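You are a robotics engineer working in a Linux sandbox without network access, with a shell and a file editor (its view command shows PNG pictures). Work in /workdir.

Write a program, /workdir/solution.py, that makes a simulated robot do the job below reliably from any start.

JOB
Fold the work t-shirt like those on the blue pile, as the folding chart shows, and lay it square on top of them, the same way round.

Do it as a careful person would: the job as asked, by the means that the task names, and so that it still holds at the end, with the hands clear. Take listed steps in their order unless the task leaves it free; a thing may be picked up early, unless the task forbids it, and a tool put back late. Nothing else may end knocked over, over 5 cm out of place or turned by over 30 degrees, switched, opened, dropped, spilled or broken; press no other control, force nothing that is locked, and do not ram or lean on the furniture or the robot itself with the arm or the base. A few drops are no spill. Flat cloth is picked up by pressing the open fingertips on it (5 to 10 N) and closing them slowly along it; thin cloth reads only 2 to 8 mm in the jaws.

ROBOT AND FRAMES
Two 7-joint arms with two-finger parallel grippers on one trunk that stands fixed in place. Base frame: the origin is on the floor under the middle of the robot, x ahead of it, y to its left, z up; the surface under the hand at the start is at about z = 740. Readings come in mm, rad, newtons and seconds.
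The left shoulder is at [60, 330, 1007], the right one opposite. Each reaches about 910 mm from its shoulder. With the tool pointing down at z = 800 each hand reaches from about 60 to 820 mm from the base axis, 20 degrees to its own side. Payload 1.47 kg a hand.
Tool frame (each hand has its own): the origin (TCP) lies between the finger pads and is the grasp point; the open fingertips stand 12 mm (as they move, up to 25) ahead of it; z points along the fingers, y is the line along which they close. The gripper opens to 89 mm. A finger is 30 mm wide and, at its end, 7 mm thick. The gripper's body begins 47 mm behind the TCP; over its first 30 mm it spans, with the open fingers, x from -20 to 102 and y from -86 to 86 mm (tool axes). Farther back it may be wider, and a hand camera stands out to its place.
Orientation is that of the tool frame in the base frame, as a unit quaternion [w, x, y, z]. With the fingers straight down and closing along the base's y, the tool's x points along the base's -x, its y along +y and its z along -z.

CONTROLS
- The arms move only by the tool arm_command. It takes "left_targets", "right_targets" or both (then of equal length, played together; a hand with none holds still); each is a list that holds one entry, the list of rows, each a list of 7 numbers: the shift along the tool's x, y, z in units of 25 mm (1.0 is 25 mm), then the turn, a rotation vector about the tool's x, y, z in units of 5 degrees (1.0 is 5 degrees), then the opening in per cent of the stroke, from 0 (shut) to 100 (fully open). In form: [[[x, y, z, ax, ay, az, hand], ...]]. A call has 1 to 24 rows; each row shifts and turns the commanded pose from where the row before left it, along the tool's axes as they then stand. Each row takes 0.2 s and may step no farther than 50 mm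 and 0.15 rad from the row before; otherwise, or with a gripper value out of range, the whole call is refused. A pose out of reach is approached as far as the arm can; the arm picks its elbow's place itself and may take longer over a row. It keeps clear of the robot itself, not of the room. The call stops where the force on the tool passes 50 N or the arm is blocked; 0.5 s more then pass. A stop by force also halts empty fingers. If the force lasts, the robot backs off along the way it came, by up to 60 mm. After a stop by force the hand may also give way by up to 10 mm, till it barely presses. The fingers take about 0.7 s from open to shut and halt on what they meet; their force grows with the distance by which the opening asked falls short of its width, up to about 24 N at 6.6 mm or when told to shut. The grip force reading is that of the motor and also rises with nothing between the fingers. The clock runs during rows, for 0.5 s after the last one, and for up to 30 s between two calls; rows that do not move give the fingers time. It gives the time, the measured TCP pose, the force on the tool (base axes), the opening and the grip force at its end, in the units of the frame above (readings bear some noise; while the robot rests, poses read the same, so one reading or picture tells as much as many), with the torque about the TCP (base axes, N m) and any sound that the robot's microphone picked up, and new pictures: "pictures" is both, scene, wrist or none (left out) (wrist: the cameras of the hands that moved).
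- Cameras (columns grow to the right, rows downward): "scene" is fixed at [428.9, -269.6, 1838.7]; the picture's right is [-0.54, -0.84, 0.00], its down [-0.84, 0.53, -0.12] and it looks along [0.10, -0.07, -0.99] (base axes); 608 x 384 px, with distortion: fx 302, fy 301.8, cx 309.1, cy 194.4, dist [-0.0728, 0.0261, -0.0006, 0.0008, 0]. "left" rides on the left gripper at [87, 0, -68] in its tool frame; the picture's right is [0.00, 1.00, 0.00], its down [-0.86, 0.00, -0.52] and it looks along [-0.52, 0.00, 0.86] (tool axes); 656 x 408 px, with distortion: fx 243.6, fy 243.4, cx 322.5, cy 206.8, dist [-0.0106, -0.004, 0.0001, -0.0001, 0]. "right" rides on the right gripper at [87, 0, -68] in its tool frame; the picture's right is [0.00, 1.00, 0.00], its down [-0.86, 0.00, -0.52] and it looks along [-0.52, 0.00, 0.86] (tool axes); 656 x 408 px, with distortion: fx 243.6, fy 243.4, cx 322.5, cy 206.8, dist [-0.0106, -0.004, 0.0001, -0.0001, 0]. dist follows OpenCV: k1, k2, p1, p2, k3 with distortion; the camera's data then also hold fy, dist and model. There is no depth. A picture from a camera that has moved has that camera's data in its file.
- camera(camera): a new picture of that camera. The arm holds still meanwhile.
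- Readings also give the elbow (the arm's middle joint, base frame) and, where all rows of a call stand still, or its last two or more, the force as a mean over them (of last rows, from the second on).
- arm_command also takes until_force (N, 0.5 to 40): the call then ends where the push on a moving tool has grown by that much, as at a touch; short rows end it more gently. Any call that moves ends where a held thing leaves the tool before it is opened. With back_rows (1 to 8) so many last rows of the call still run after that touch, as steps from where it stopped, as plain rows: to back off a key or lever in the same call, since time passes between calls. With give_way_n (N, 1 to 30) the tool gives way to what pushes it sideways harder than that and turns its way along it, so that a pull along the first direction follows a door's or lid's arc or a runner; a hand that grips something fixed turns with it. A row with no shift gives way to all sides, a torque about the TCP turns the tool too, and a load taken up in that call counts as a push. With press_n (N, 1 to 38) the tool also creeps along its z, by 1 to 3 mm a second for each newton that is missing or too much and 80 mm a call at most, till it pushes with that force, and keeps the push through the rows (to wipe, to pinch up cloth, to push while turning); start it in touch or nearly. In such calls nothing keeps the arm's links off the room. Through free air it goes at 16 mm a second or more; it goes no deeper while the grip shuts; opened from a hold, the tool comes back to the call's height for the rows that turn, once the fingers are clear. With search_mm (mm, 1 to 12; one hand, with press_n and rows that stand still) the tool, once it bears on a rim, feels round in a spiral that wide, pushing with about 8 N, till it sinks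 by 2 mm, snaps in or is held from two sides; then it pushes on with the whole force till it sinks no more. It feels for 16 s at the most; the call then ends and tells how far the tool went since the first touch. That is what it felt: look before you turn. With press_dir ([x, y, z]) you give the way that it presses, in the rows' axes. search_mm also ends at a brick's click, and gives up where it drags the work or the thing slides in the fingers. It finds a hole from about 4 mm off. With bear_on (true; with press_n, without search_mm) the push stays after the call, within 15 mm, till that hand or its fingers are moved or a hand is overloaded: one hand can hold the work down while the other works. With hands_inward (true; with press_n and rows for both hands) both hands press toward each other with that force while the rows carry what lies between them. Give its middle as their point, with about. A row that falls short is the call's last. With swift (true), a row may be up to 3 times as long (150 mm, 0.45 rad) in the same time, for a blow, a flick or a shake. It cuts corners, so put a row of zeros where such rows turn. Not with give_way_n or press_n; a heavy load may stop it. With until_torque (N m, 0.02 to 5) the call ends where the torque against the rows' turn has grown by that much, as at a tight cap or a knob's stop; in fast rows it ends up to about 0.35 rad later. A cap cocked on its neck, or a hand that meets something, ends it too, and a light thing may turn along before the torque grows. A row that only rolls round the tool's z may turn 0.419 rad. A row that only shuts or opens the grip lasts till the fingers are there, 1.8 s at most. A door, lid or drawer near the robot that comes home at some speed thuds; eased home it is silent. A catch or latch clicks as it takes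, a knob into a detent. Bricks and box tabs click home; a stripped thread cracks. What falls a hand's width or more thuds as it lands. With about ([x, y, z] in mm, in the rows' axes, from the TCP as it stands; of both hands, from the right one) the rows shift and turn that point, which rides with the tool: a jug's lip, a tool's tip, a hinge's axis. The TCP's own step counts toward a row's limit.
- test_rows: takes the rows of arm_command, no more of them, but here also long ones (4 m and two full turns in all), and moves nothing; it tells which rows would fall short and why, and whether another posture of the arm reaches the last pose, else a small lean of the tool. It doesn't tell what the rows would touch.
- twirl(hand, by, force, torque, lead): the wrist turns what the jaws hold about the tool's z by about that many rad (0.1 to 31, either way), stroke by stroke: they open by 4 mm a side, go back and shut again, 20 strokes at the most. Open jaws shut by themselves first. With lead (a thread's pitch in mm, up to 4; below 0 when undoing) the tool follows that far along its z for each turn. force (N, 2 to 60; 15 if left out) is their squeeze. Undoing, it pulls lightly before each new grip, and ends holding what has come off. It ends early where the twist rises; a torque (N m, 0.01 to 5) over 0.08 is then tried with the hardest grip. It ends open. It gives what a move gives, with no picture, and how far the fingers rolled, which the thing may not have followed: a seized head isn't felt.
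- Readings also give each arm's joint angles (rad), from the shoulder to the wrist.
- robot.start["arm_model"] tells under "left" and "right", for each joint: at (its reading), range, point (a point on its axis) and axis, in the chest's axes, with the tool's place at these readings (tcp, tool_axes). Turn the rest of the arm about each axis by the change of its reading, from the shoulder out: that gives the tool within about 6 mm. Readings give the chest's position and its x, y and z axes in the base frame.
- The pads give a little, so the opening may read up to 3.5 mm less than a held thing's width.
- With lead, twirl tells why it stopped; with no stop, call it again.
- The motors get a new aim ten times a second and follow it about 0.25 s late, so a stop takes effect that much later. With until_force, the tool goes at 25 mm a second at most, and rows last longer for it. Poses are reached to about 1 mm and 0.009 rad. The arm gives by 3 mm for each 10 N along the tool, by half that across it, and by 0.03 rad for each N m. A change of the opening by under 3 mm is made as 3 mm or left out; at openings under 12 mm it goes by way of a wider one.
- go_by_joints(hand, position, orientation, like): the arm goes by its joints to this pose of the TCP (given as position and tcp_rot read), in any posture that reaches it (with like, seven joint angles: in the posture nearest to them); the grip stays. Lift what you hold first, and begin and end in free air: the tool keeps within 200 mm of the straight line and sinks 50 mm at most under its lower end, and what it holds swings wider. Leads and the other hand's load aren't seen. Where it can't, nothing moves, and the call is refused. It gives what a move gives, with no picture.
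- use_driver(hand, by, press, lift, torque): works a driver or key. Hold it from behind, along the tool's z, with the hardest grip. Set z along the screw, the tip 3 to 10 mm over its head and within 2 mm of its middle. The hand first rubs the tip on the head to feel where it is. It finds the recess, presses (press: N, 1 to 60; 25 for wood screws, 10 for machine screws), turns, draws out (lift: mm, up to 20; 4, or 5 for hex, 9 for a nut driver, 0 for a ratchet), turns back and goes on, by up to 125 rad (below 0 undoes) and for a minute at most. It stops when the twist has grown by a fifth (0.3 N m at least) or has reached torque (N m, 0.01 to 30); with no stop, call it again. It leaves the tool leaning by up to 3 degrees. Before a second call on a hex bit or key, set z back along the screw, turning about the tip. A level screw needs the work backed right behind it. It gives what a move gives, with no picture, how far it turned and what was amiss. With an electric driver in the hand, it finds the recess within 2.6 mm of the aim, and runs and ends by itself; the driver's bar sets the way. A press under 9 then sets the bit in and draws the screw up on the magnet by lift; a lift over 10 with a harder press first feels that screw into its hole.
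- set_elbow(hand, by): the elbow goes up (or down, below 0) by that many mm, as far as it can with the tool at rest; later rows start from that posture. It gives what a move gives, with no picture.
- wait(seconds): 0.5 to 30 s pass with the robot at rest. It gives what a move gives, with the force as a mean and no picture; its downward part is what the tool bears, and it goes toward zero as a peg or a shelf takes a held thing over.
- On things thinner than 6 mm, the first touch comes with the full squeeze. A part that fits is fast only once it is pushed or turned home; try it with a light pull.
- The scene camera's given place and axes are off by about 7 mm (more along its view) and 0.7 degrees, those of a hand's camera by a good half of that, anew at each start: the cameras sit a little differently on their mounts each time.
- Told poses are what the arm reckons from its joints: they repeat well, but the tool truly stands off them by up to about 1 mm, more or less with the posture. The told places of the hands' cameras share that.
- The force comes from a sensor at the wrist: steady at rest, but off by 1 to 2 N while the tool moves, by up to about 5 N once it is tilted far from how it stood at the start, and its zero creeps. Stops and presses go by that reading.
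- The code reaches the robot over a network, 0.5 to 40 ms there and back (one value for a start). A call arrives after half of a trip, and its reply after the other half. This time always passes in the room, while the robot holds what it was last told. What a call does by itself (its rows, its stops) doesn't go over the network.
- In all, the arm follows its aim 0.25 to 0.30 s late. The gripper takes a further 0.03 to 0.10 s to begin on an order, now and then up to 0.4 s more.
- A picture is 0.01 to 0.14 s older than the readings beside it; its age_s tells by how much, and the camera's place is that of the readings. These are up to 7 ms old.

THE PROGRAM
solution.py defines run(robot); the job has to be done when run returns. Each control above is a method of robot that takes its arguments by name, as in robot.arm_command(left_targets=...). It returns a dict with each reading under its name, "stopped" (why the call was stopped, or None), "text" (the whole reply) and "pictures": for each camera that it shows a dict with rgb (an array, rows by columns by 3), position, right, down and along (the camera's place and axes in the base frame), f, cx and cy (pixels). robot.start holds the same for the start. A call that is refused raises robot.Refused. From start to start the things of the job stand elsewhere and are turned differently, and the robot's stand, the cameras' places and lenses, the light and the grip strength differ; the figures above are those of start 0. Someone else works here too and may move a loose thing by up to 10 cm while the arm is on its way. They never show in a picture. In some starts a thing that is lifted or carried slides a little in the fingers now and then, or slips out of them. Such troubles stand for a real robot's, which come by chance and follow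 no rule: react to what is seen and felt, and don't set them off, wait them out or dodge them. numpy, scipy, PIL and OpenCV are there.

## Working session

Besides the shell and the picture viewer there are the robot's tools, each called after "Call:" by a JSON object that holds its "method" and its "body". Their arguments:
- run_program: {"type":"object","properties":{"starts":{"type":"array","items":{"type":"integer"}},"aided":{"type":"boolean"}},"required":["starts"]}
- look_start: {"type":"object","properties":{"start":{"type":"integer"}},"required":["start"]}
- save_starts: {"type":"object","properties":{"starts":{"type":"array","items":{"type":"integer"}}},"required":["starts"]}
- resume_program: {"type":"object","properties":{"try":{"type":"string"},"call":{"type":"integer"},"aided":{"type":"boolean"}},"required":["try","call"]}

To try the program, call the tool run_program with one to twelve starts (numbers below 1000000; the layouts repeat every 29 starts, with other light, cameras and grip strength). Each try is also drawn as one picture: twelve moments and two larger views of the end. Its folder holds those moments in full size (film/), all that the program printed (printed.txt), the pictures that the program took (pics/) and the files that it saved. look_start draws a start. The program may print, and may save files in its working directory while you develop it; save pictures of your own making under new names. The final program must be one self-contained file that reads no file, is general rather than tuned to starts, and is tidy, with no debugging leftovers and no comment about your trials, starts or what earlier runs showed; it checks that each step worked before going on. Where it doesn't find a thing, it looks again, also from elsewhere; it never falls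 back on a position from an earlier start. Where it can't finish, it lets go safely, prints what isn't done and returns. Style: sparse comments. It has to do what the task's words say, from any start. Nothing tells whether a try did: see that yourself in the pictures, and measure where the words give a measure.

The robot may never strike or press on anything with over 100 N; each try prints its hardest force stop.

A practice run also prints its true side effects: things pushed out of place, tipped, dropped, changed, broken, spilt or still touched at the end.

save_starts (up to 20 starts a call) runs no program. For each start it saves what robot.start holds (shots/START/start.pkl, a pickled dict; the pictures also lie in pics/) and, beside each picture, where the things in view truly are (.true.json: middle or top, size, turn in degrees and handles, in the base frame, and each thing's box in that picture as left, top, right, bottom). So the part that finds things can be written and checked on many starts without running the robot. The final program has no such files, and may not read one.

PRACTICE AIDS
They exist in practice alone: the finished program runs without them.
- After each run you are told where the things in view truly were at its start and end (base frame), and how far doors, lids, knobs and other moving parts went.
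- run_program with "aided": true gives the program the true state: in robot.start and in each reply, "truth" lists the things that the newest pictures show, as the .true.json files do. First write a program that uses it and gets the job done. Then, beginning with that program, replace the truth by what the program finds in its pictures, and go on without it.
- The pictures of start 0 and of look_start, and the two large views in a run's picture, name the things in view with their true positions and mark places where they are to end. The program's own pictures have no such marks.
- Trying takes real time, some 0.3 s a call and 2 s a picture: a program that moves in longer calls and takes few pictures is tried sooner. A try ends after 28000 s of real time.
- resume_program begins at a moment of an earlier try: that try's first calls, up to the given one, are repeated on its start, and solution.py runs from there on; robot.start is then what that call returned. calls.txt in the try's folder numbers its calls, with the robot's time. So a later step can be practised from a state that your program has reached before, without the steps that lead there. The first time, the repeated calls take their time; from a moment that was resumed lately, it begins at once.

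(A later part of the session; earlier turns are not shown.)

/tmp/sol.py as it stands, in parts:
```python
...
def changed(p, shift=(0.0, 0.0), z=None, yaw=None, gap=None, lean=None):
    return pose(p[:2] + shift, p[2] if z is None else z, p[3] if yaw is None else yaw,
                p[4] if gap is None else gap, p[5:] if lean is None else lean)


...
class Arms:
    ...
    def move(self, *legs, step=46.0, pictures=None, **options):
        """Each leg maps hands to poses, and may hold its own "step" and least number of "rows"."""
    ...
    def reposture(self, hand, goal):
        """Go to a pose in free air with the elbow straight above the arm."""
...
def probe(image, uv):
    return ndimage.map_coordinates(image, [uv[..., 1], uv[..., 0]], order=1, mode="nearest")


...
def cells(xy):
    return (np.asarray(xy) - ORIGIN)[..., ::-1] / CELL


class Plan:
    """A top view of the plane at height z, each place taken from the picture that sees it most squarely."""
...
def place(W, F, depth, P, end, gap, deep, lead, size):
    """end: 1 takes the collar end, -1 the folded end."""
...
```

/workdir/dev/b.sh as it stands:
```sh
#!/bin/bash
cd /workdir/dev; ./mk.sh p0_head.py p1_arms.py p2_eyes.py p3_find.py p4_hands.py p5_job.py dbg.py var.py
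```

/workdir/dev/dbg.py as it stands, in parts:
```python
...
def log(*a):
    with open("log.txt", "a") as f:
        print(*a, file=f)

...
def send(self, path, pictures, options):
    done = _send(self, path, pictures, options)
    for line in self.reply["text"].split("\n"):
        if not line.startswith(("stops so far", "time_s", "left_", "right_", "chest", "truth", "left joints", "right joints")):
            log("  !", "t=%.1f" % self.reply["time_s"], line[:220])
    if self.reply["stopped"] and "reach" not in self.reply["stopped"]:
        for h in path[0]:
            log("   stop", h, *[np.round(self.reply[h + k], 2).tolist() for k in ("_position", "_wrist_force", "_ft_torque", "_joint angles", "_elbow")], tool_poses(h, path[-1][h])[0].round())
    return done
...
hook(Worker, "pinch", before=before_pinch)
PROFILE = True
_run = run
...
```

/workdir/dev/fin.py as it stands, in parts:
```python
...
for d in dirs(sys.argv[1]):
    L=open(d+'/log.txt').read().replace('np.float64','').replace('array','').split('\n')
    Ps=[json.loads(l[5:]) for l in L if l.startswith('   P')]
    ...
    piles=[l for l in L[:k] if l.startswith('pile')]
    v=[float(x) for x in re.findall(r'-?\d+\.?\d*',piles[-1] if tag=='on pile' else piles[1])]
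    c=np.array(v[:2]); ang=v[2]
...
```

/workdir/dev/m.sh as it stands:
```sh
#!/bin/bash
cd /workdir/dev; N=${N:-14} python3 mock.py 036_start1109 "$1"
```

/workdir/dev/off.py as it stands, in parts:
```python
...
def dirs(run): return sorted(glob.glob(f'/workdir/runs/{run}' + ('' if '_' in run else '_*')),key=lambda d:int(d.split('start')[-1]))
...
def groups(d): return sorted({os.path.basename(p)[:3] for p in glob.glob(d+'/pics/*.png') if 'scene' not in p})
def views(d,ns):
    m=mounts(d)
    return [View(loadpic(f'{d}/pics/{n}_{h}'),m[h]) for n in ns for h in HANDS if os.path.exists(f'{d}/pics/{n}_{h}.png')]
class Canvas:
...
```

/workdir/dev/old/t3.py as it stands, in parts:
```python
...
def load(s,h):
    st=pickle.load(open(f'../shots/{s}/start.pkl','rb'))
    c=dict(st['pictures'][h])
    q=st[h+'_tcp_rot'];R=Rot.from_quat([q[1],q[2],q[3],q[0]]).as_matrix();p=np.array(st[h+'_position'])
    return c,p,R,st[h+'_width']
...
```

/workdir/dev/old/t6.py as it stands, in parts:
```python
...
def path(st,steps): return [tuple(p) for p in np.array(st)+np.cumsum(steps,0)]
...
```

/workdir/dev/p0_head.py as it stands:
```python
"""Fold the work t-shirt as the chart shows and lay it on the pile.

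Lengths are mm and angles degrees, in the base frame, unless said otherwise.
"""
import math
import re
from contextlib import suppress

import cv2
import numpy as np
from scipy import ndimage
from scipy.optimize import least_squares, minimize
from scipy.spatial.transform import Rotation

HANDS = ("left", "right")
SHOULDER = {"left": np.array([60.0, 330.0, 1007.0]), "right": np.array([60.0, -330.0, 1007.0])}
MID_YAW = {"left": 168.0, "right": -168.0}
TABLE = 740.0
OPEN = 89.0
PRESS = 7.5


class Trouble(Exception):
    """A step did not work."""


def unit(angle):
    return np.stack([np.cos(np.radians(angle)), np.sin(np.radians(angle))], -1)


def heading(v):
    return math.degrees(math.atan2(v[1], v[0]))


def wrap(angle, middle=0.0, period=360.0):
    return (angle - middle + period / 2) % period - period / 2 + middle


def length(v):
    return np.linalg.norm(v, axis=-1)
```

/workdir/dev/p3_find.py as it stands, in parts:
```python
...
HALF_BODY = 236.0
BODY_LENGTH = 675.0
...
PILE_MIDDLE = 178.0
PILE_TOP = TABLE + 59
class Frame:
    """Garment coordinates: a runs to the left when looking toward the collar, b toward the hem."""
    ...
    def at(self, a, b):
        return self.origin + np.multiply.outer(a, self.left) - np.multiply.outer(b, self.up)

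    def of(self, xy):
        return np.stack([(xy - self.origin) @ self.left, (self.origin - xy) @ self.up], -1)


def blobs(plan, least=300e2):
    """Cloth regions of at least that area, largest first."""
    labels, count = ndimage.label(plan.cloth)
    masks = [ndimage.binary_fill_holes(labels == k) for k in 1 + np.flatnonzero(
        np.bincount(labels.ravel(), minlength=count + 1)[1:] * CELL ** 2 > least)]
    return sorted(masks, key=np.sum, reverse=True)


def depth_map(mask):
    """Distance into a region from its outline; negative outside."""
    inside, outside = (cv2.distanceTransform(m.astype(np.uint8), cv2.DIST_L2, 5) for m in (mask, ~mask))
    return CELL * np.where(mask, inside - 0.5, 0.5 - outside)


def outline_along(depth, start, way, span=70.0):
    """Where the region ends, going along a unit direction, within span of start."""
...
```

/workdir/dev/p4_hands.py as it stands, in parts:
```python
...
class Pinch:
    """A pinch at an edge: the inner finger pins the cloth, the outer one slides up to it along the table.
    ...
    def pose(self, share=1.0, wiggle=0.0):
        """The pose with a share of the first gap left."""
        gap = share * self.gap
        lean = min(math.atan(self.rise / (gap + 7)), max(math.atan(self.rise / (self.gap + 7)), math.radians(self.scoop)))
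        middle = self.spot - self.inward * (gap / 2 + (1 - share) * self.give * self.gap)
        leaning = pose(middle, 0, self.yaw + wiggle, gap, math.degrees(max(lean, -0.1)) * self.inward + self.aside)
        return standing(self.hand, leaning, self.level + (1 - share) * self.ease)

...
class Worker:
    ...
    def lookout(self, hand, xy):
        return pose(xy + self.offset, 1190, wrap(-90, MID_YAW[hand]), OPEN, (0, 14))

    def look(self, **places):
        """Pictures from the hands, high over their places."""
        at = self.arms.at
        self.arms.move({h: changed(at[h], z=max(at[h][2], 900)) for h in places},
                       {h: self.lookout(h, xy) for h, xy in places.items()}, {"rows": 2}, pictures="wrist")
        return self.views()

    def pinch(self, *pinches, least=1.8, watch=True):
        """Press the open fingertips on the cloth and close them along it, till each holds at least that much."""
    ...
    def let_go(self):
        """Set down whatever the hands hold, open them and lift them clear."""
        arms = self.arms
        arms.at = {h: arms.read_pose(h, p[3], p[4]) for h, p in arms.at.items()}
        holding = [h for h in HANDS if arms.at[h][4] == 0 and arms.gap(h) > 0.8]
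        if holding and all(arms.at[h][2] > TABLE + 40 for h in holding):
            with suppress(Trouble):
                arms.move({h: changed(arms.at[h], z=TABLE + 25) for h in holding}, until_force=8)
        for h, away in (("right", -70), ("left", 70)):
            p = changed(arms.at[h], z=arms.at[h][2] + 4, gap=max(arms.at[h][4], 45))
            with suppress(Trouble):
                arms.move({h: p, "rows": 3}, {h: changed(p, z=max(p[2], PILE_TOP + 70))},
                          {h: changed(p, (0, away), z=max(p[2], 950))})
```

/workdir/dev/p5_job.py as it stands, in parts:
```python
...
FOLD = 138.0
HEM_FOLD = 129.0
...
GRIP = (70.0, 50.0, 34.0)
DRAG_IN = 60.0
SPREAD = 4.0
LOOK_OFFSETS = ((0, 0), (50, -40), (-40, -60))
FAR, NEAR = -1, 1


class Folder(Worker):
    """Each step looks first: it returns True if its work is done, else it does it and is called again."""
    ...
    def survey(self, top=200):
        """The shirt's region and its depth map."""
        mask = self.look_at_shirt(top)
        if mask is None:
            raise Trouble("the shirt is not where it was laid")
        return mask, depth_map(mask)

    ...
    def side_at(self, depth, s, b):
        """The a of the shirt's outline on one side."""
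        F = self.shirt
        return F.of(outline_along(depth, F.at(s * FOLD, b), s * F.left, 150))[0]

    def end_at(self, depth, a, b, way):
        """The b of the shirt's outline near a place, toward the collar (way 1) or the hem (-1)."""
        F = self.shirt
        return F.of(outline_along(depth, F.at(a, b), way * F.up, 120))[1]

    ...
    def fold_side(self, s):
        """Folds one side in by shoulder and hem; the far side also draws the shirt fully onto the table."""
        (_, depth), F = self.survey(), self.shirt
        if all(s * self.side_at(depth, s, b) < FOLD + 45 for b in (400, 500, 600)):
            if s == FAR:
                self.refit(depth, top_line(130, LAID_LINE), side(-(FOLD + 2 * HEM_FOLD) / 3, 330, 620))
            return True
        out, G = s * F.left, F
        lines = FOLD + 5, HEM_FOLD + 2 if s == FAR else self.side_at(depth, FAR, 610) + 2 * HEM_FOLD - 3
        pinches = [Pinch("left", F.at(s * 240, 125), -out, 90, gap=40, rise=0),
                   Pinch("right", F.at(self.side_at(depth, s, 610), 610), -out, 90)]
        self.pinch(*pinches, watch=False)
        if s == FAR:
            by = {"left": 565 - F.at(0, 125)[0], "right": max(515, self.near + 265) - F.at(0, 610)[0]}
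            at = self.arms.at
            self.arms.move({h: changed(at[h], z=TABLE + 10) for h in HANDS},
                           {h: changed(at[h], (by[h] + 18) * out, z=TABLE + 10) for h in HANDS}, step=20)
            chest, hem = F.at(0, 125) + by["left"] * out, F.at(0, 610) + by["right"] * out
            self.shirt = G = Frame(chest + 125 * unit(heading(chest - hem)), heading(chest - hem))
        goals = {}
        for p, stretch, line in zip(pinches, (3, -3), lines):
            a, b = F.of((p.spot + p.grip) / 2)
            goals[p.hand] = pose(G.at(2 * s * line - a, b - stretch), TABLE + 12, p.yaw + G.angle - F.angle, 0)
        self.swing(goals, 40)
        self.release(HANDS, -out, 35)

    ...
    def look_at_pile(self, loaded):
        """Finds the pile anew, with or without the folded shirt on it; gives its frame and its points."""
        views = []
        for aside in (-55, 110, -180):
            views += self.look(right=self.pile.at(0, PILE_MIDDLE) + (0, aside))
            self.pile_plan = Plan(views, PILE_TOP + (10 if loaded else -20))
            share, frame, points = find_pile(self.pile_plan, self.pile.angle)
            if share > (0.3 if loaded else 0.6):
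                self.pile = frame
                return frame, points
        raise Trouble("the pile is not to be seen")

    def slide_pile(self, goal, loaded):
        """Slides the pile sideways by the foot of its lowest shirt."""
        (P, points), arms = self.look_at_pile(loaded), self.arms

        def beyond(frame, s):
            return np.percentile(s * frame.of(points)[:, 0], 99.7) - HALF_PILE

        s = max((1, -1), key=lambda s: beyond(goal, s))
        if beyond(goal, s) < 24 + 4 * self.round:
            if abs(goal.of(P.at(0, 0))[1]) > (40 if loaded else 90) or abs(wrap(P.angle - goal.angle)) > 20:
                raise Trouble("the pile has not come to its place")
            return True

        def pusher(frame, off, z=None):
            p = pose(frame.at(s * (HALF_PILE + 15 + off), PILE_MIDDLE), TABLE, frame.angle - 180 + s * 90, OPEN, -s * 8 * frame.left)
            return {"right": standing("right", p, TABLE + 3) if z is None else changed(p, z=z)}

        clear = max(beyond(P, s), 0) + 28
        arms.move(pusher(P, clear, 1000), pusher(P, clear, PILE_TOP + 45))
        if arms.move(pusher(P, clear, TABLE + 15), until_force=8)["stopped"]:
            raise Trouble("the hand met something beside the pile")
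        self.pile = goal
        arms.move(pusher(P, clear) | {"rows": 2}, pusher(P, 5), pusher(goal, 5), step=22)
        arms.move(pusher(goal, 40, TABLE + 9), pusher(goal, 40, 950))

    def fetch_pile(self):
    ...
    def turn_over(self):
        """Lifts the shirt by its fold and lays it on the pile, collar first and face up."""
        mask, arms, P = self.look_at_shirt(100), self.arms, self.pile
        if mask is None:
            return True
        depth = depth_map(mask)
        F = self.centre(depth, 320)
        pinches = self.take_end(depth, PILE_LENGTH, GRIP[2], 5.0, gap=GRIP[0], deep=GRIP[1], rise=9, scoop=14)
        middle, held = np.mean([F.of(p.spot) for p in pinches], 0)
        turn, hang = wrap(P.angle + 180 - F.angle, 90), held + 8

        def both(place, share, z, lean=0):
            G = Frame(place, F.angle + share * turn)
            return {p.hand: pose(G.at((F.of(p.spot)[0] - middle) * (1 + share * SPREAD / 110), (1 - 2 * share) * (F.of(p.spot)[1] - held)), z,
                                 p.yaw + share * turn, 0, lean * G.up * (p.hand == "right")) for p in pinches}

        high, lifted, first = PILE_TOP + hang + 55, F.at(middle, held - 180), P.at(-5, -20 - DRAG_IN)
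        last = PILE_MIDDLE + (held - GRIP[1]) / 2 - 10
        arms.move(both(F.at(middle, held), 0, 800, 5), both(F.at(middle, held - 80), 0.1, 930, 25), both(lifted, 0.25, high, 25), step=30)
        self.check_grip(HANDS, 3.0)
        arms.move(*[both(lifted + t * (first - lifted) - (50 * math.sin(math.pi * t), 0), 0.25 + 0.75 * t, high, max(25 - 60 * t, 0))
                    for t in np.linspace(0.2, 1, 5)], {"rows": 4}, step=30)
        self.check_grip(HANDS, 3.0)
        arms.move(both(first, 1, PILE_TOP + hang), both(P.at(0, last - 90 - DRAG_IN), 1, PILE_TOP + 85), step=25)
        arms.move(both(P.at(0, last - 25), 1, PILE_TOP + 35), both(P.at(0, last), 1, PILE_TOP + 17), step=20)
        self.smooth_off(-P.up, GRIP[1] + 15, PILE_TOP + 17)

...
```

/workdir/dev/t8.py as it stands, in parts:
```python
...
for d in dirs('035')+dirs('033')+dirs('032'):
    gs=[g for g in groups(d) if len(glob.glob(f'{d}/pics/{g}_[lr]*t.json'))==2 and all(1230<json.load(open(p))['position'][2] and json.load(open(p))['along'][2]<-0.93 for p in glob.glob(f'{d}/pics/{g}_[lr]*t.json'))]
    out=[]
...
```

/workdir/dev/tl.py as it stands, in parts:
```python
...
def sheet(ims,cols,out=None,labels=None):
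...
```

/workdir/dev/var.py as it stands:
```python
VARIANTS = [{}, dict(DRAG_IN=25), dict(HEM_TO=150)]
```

View /workdir/v/b.png

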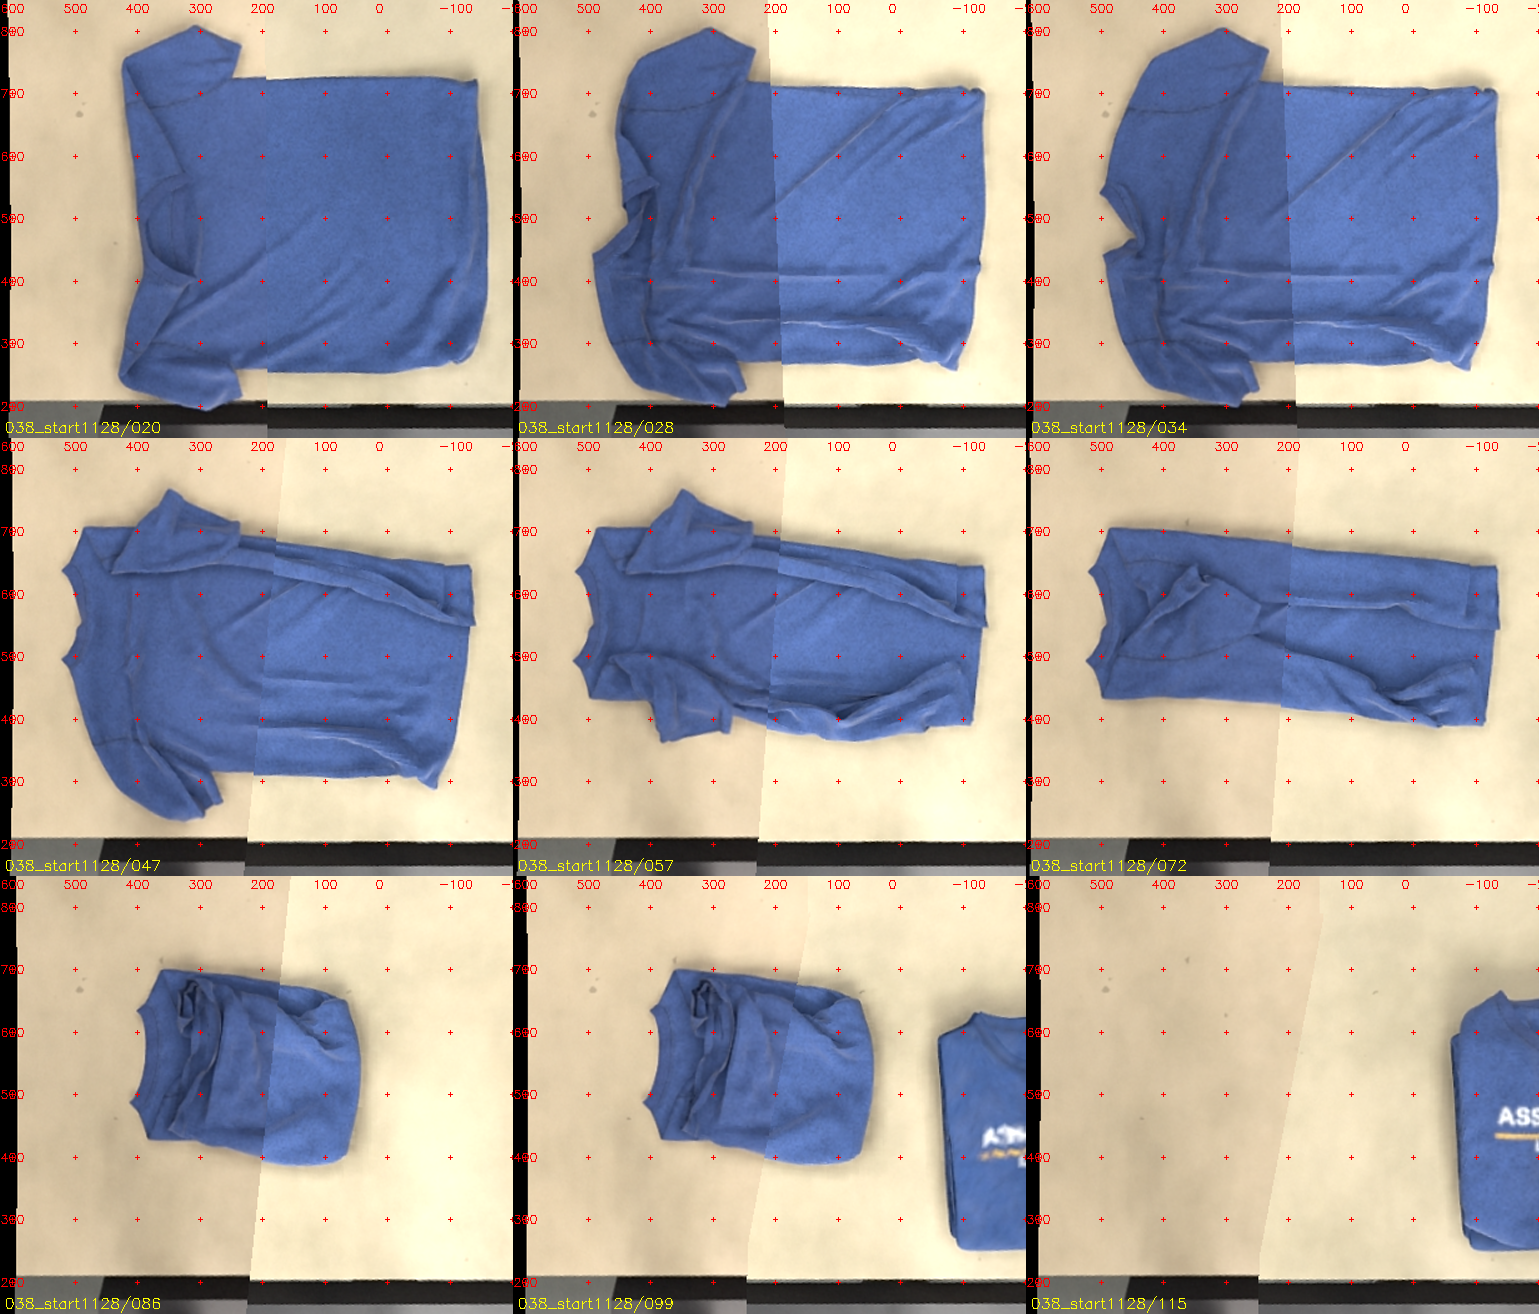

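View /workdir/v/a.png

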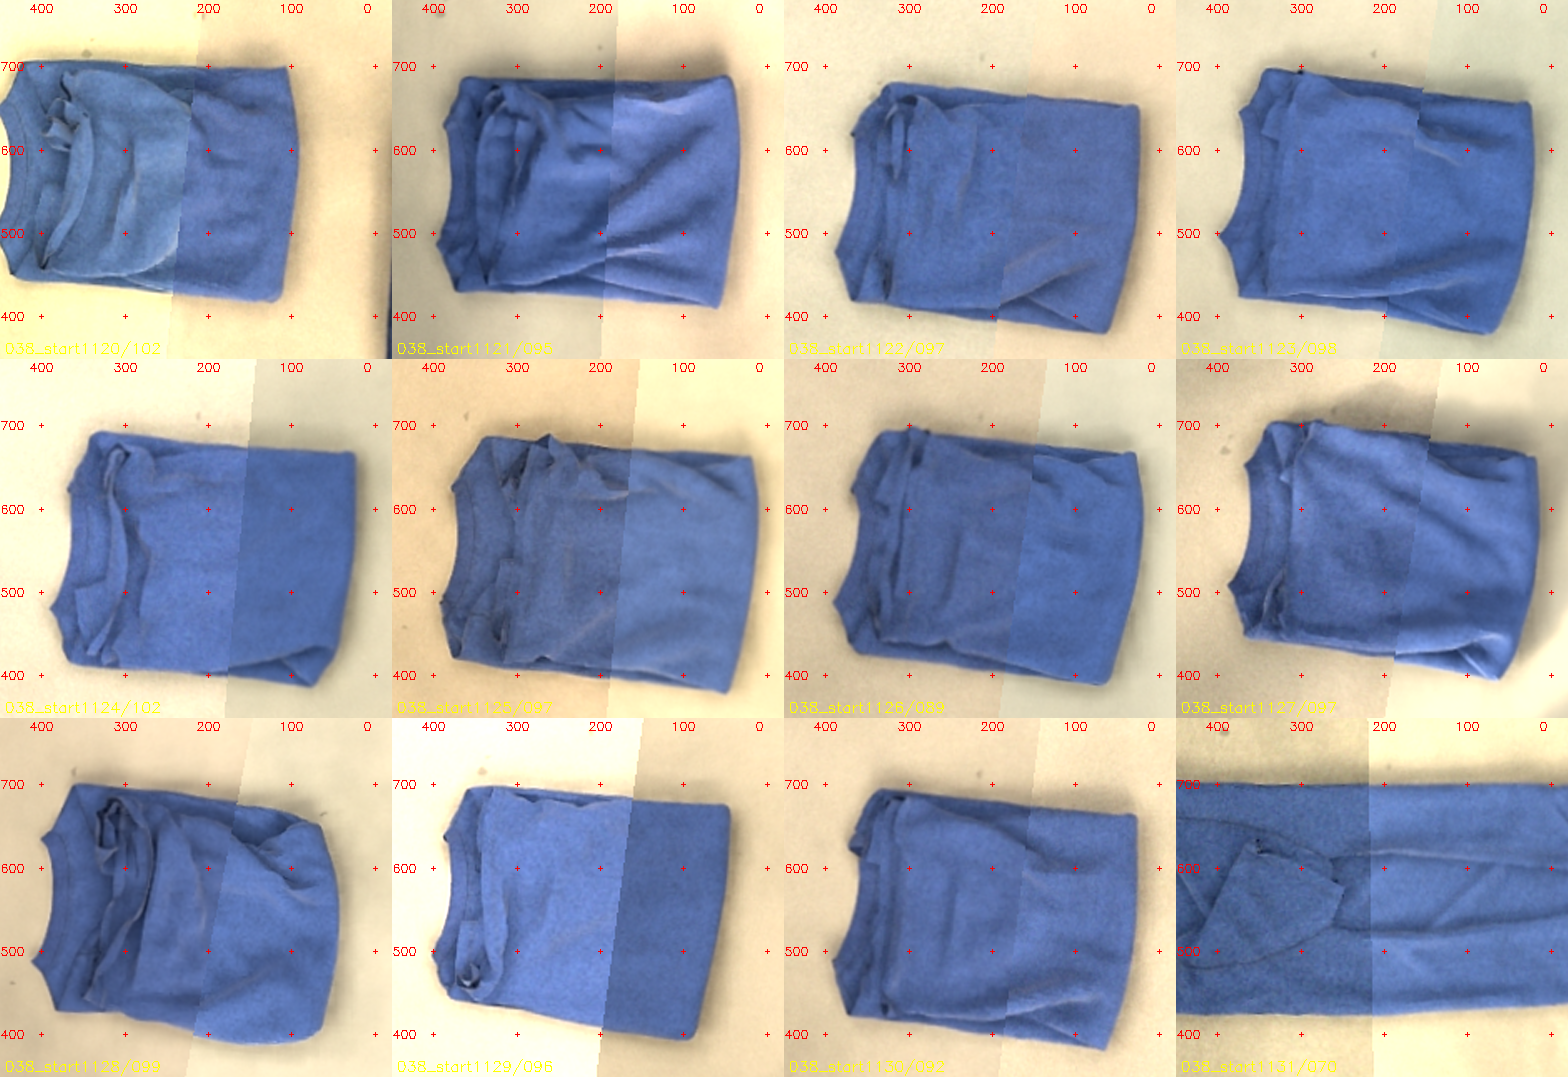

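```bash
cd /workdir/dev; cat > flat.py <<'E'
from off import *
import re
# state after open_shoulders
ims=[];labs=[]
for run in sys.argv[1:]:
  for d in dirs(run):
    L=open(d+'/log.txt').read().replace('np.float64','').replace('array','').split('\n')
    try:
        k0=next(i for i,l in enumerate(L) if l.startswith('-- open_sh')); k=next(i for i,l in enumerate(L) if l.startswith('-- fold_side'))
    except StopIteration: continue
    v=[float(x) for x in re.findall(r'-?\d+\.?\d*',[l for l in L[:k] if l.startswith('refit')][-1])]
    lacks=[l[5:] for l in L[k0:k] if l.startswith('lack')]
    t=float(L[k].split('t=')[1])
    calls=[l for l in open(d+'/calls.txt')]
    gs=[g for g in groups(d) if len(glob.glob(f'{d}/pics/{g}_[lr]*t.json'))==2 and all(1230<json.load(open(p))['position'][2] and json.load(open(p))['along'][2]<-0.93 for p in glob.glob(f'{d}/pics/{g}_[lr]*t.json'))]
    F=Frame(v[:2],v[2])
    best=None
    for g in gs[2:7]:
        plan=Plan(views(d,[g])); m=next((m for m in blobs(plan) if probe(m.astype(float),cells(F.at(0,np.arange(100,300,10)))).mean()>0.5),None)
        if m is None: continue
        dep=depth_map(m)
        try: w=F.of(outline_along(dep,F.at(-236,500),-F.left,150))[0]
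        except Trouble: break
        if w>-190 or abs(w+236)>40: break
        best=g,plan,dep
    if not best: continue
    g,plan,dep=best
    def e(a,b,way,span=120):
        try: return F.of(outline_along(dep,F.at(a,b),way,span))
        except Trouble: return np.array([0,0])
    print(os.path.basename(d),g,v[3],lacks,'hem',[int(e(a,675,-F.up)[1]) for a in (-190,-100,0,100,190)],'sides',[[int(e(s*236,b,s*F.left)[0]) for b in (380,500,600)] for s in (-1,1)])
    ims.append(Canvas(plan,(170,850),(-230,580),2.6).im);labs.append(os.path.basename(d)+'/'+g)
sheet(ims,5,'/workdir/v/a.png',labs)
E
python3 flat.py 036 038
```

```text
036_start1108 033 0.76 ['-128 73', '128 72', '-128 37'] hem [649, 668, 668, 660, 652] sides [[-241, -236, -229], [237, 241, 235]]
036_start1109 034 0.83 ['-128 79', '128 77', '-128 29', '128 21'] hem [663, 667, 661, 660, 658] sides [[-237, -234, -232], [241, 242, 239]]
036_start1110 033 0.74 ['-128 79', '128 74', '-128 55', '128 30'] hem [664, 669, 670, 663, 644] sides [[-237, -234, -235], [224, 230, 230]]
036_start1111 034 0.79 ['-128 76', '128 69', '-128 26'] hem [658, 664, 667, 667, 651] sides [[-235, -236, -233], [231, 229, 231]]
036_start1112 027 0.63 ['-128 66', '128 73'] hem [657, 669, 664, 662, 654] sides [[-235, -235, -236], [229, 232, 237]]
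036_start1113 034 0.78 ['-128 79', '128 74', '-128 57'] hem [648, 662, 662, 656, 644] sides [[-240, -233, -234], [231, 234, 236]]
036_start1114 035 0.75 ['-128 82', '128 76', '-128 30'] hem [648, 667, 670, 665, 654] sides [[-235, -230, -237], [229, 231, 234]]
036_start1115 034 0.76 ['-128 73', '128 82', '-128 33', '128 23'] hem [647, 659, 662, 659, 0] sides [[-237, -237, -232], [208, 201, 185]]
036_start1117 036 0.78 ['-128 74', '128 76', '-128 30'] hem [653, 661, 667, 661, 645] sides [[-238, -235, -233], [233, 239, 239]]
036_start1118 034 0.73 ['-128 77', '128 73', '-128 45'] hem [654, 664, 664, 659, 647] sides [[-237, -236, -233], [232, 238, 238]]
036_start1119 035 0.69 ['-128 65', '128 73', '-128 21'] hem [661, 675, 680, 677, 668] sides [[-230, -233, -236], [228, 231, 229]]
038_start1120 033 0.69 ['-128 71', '128 67', '-128 20'] hem [654, 666, 668, 663, 654] sides [[-234, -235, -237], [219, 223, 225]]
038_start1121 044 0.83 ['-128 75', '128 76', '-128 45'] hem [594, 661, 655, 646, 632] sides [[-203, -197, -188], [190, 194, 196]]
038_start1122 033 0.78 ['-128 70', '128 78', '-128 32'] hem [661, 672, 668, 665, 655] sides [[-239, -235, -228], [234, 237, 234]]
038_start1123 035 0.83 ['-128 74', '128 79', '-128 36', '128 21'] hem [662, 673, 673, 657, 656] sides [[-237, -236, -233], [230, 236, 232]]
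038_start1124 034 0.8 ['-128 74', '128 82', '-128 28', '128 22'] hem [657, 666, 664, 661, 656] sides [[-237, -235, -232], [231, 233, 233]]
038_start1125 034 0.74 ['-128 70', '128 68', '-128 28'] hem [658, 667, 664, 664, 653] sides [[-240, -236, -229], [237, 234, 231]]
038_start1126 027 0.72 ['-128 80', '128 72'] hem [651, 667, 671, 666, 645] sides [[-238, -234, -240], [231, 229, 221]]
038_start1127 033 0.79 ['-128 71', '128 68', '-128 31'] hem [660, 664, 663, 659, 647] sides [[-235, -235, -234], [236, 240, 235]]
038_start1128 034 0.77 ['-128 82', '128 72', '-128 39'] hem [638, 641, 641, 628, 609] sides [[-236, -236, -238], [211, 209, 219]]
038_start1129 034 0.77 ['-128 71', '128 70', '-128 25'] hem [649, 668, 669, 663, 654] sides [[-236, -234, -237], [234, 235, 234]]
038_start1130 027 0.55 ['-128 73', '128 67'] hem [654, 665, 668, 668, 663] sides [[-235, -239, -234], [244, 243, 238]]
038_start1131 070 0.8 ['-128 69', '128 81'] hem [661, 662, 667, 0, 0] sides [[-204, -208, -209], [0, 0, 0]]
```

View /workdir/v/a.png

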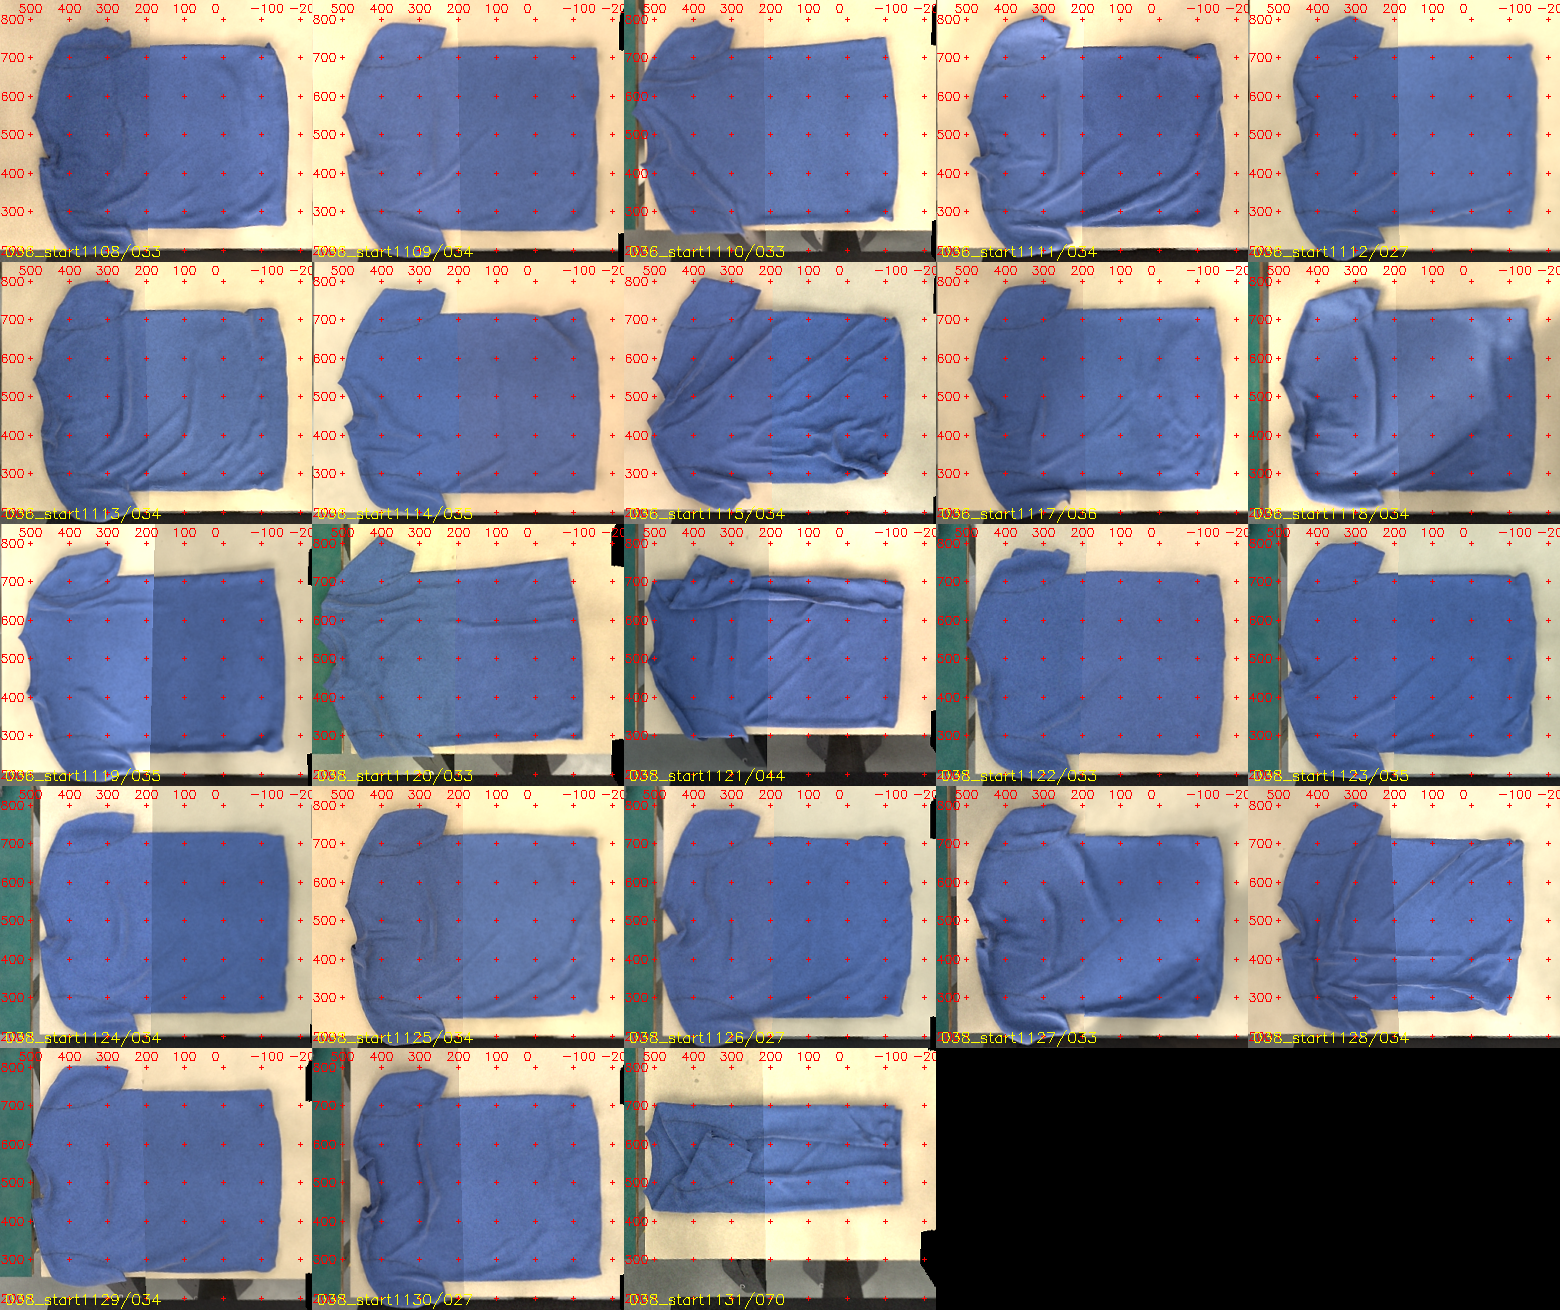

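```bash
cd /workdir/dev; cp p5_job.py old/p5_038.py; cp p4_hands.py old/p4_038.py; python3 - <<'E'
s=open('p5_job.py').read()
def rep(a,b):
    global s
    assert s.count(a)==1,a
    s=s.replace(a,b)
rep("SPREAD = 4.0\n","SPREAD = 4.0\nSTROKE = 17.0\nLAST = 2.0\nSHOULDER_FOLD = 138.0\n")
rep("""        lines = FOLD + 5, HEM_FOLD + 2 if s == FAR else self.side_at(depth, FAR, 610) + 2 * HEM_FOLD - 3
        pinches = [Pinch("left", F.at(s * 240, 125), -out, 90, gap=40, rise=0),
                   Pinch("right", F.at(self.side_at(depth, s, 610), 610), -out, 90)]
        self.pinch(*pinches, watch=False)
        if s == FAR:
""","""        lines = SHOULDER_FOLD, HEM_FOLD + 2 if s == FAR else self.side_at(depth, FAR, 610) + 2 * HEM_FOLD - 3
        # Where creases have drawn the hem's corner in, it is pulled out to its place.
        short = np.clip(BODY_LENGTH - 30 - self.end_at(depth, s * 170, BODY_LENGTH - 30, -1), 0, 60)
        width = s * self.side_at(depth, s, 610 - short)
        slack = np.array([s * np.clip(HALF_BODY - 10 - width, 0, 40), short])
        pinches = [Pinch("left", F.at(s * 240, 125), -out, 90, gap=40, rise=0),
                   Pinch("right", F.at(s * width, 610 - short), -out, 90)]
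        self.pinch(*pinches, watch=False)
        if length(slack) > 8:
            lifted = changed(self.arms.at["right"], z=TABLE + 10)
            self.arms.move({"right": lifted}, {"right": changed(lifted, F.at(*1.3 * slack) - F.origin)}, step=15)
        if s == FAR:
""")
rep("""        for p, stretch, line in zip(pinches, (3, -3), lines):
            a, b = F.of((p.spot + p.grip) / 2)
            goals[p.hand] = pose(G.at(2 * s * line - a, b - stretch), TABLE + 12, p.yaw + G.angle - F.angle, 0)
""","""        for p, stretch, line in zip(pinches, ((0, -3), slack + (0, 3)), lines):
            a, b = F.of((p.spot + p.grip) / 2) + stretch
            goals[p.hand] = pose(G.at(2 * s * line - a, b), TABLE + 12, p.yaw + G.angle - F.angle, 0)
""")
rep("""        views = []
        for aside in (-55, 110, -180):
            views += self.look(right=self.pile.at(0, PILE_MIDDLE) + (0, aside))
""","""        views, arms, middle = [], self.arms, self.pile.at(0, PILE_MIDDLE)
        if length(arms.at["right"][:2] - middle) > 300:
            arms.reposture("right", self.lookout("right", middle + (0, -55)))
        for aside in (-55, 110, -180):
            views += self.look(right=middle + (0, aside))
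""")
rep("""        self.pile = goal
        arms.move(pusher(P, clear) | {"rows": 2}, pusher(P, 5), pusher(goal, 5), step=22)
        arms.move(pusher(goal, 40, TABLE + 9), pusher(goal, 40, 950))
""","""        arms.move(pusher(P, clear) | {"rows": 2}, pusher(P, 5), pusher(goal, 5), step=22, until_force=20)
        self.pile = Frame(goal.origin + arms.at["right"][:2] - pusher(goal, 5)["right"][:2], goal.angle)
        arms.move(pusher(self.pile, 40, TABLE + 9), pusher(self.pile, 40, 950))
""")
rep("(held - GRIP[1]) / 2 - 10","(held - GRIP[1]) / 2 + LAST")
rep("GRIP[1] + 15, PILE_TOP + 17)","GRIP[1] + 15, PILE_TOP + STROKE)")
open('p5_job.py','w').write(s)
s=open('p4_hands.py').read()
rep("""                          {h: changed(p, (0, away), z=max(p[2], 950))})
""","""                          {h: changed(p, (0, away), z=max(p[2], 950))})
                arms.reposture(h, arms.at[h])
""")
open('p4_hands.py','w').write(s)
s=open('dbg.py').read()
rep("""PROFILE = True""","""_fs = Folder.fold_side
def fold_side(W, s):
    depth = W.survey()[1]
    try:
        log("corner", s, round(W.end_at(depth, s * 170, 645, -1)), round(W.side_at(depth, s, 580)))
    except Trouble:
        pass
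    return _fs(W, s)
Folder.fold_side = fold_side
PROFILE = True""")
open('dbg.py','w').write(s)
E
echo 'VARIANTS = [{}, dict(STROKE=24, LAST=8), dict(STROKE=32, LAST=8)]' > var.py
./b.sh; N=80 ./m.sh "['000','005','006','009','020','028','034','046','055','056','064','070','076','080','084','086','087','096','097','101','112','113','116','123','125']" | head -60 | cut -c1-200
```

```text
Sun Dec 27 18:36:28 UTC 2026
refit [491. 517.] 89.9 0.94
-- open_shoulders t=31
lack -128 79
lack 128 77
lack -128 29
lack 128 21
refit [491. 504.] 90.3 0.83
-- fold_side -1 t=64
corner -1 666 -235
pinch [([696.0, 380.0], 0), ([690.0, -105.0], 0)]
refit [573. 519.] 85.3 0.94
-- fold_side 1 t=78
corner 1 671 244
pinch [([359.0, 411.0], 0), ([316.0, -72.0], 0)]
-- fold_sleeves t=92
pinch [([708.0, 337.0], 0)]
pinch [([400.0, 372.0], 0)]
-- fold_hem t=114
centre [572. 518.] 85.0 [[135, -140], [135, -135], [139, -138], [137, -130], [129, -142]] [679, 675, 676]
pinch [([417.0, -97.0], 0), ([633.0, -119.0], -15)]
centre [564. 390.] 83.2 [[137, -140], [134, -135], [143, -142]] [358, 364, 354]
-- fetch_pile t=134
pile (([ 470., -557.]), (5.4)) 0.9
   true [] extent [-139.  139.]
pile (([ 470., -557.]), (5.4)) 0.9
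   true [] extent [-139.  139.]
pile (([ 461., -224.]), (6.9)) 0.91
   true [] extent [-139.  139.]
-- turn_over t=157
centre [564. 390.] 83.3 [[138, -140], [135, -137], [143, -141]] [358, 362, 353]
pinch [([419.0, 103.0], 0), ([635.0, 73.0], 0)]
-- slide_pile True t=186
pile (([ 451., -222.]), (8.0)) 0.76
   true [] extent [-148.  147.]
   P {"tag": "on pile", "position": [460.8, -214.0, 1289.2]}
pile None 0.0
pile None 0.0
pile None 0.0
LET GO 
    if step(*args):
       ~~~~^^^^^^^
  File "/workdir/solution.py", line 894, in slide_pile
    (P, points), arms = self.look_at_pile(loaded), self.arms
                        ~~~~~~~~~~~~~~~~~^^^^^^^^
  File "/workdir/solution.py", line 1026, in g
    r = f(self, *a, **k)
  File "/workdir/solution.py", line 890, in look_at_pile
    raise Trouble("the pile is not to be seen")
<run_path>.Trouble: the pile is not to be seen

pile None 0.0
pile None 0.0
pile None 0.0
LET GO 
    if step(*args):
       ~~~~^^^^^^^
  File "/workdir/solution.py", line 894, in slide_pile
    (P, points), arms = self.look_at_pile(loaded), self.arms
                        ~~~~~~~~~~~~~~~~~^^^^^^^^
  File "/workdir/solution.py", line 1026, in gException ignored on flushing sys.stdout:
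BrokenPipeError: [Errno 32] Broken pipe
```

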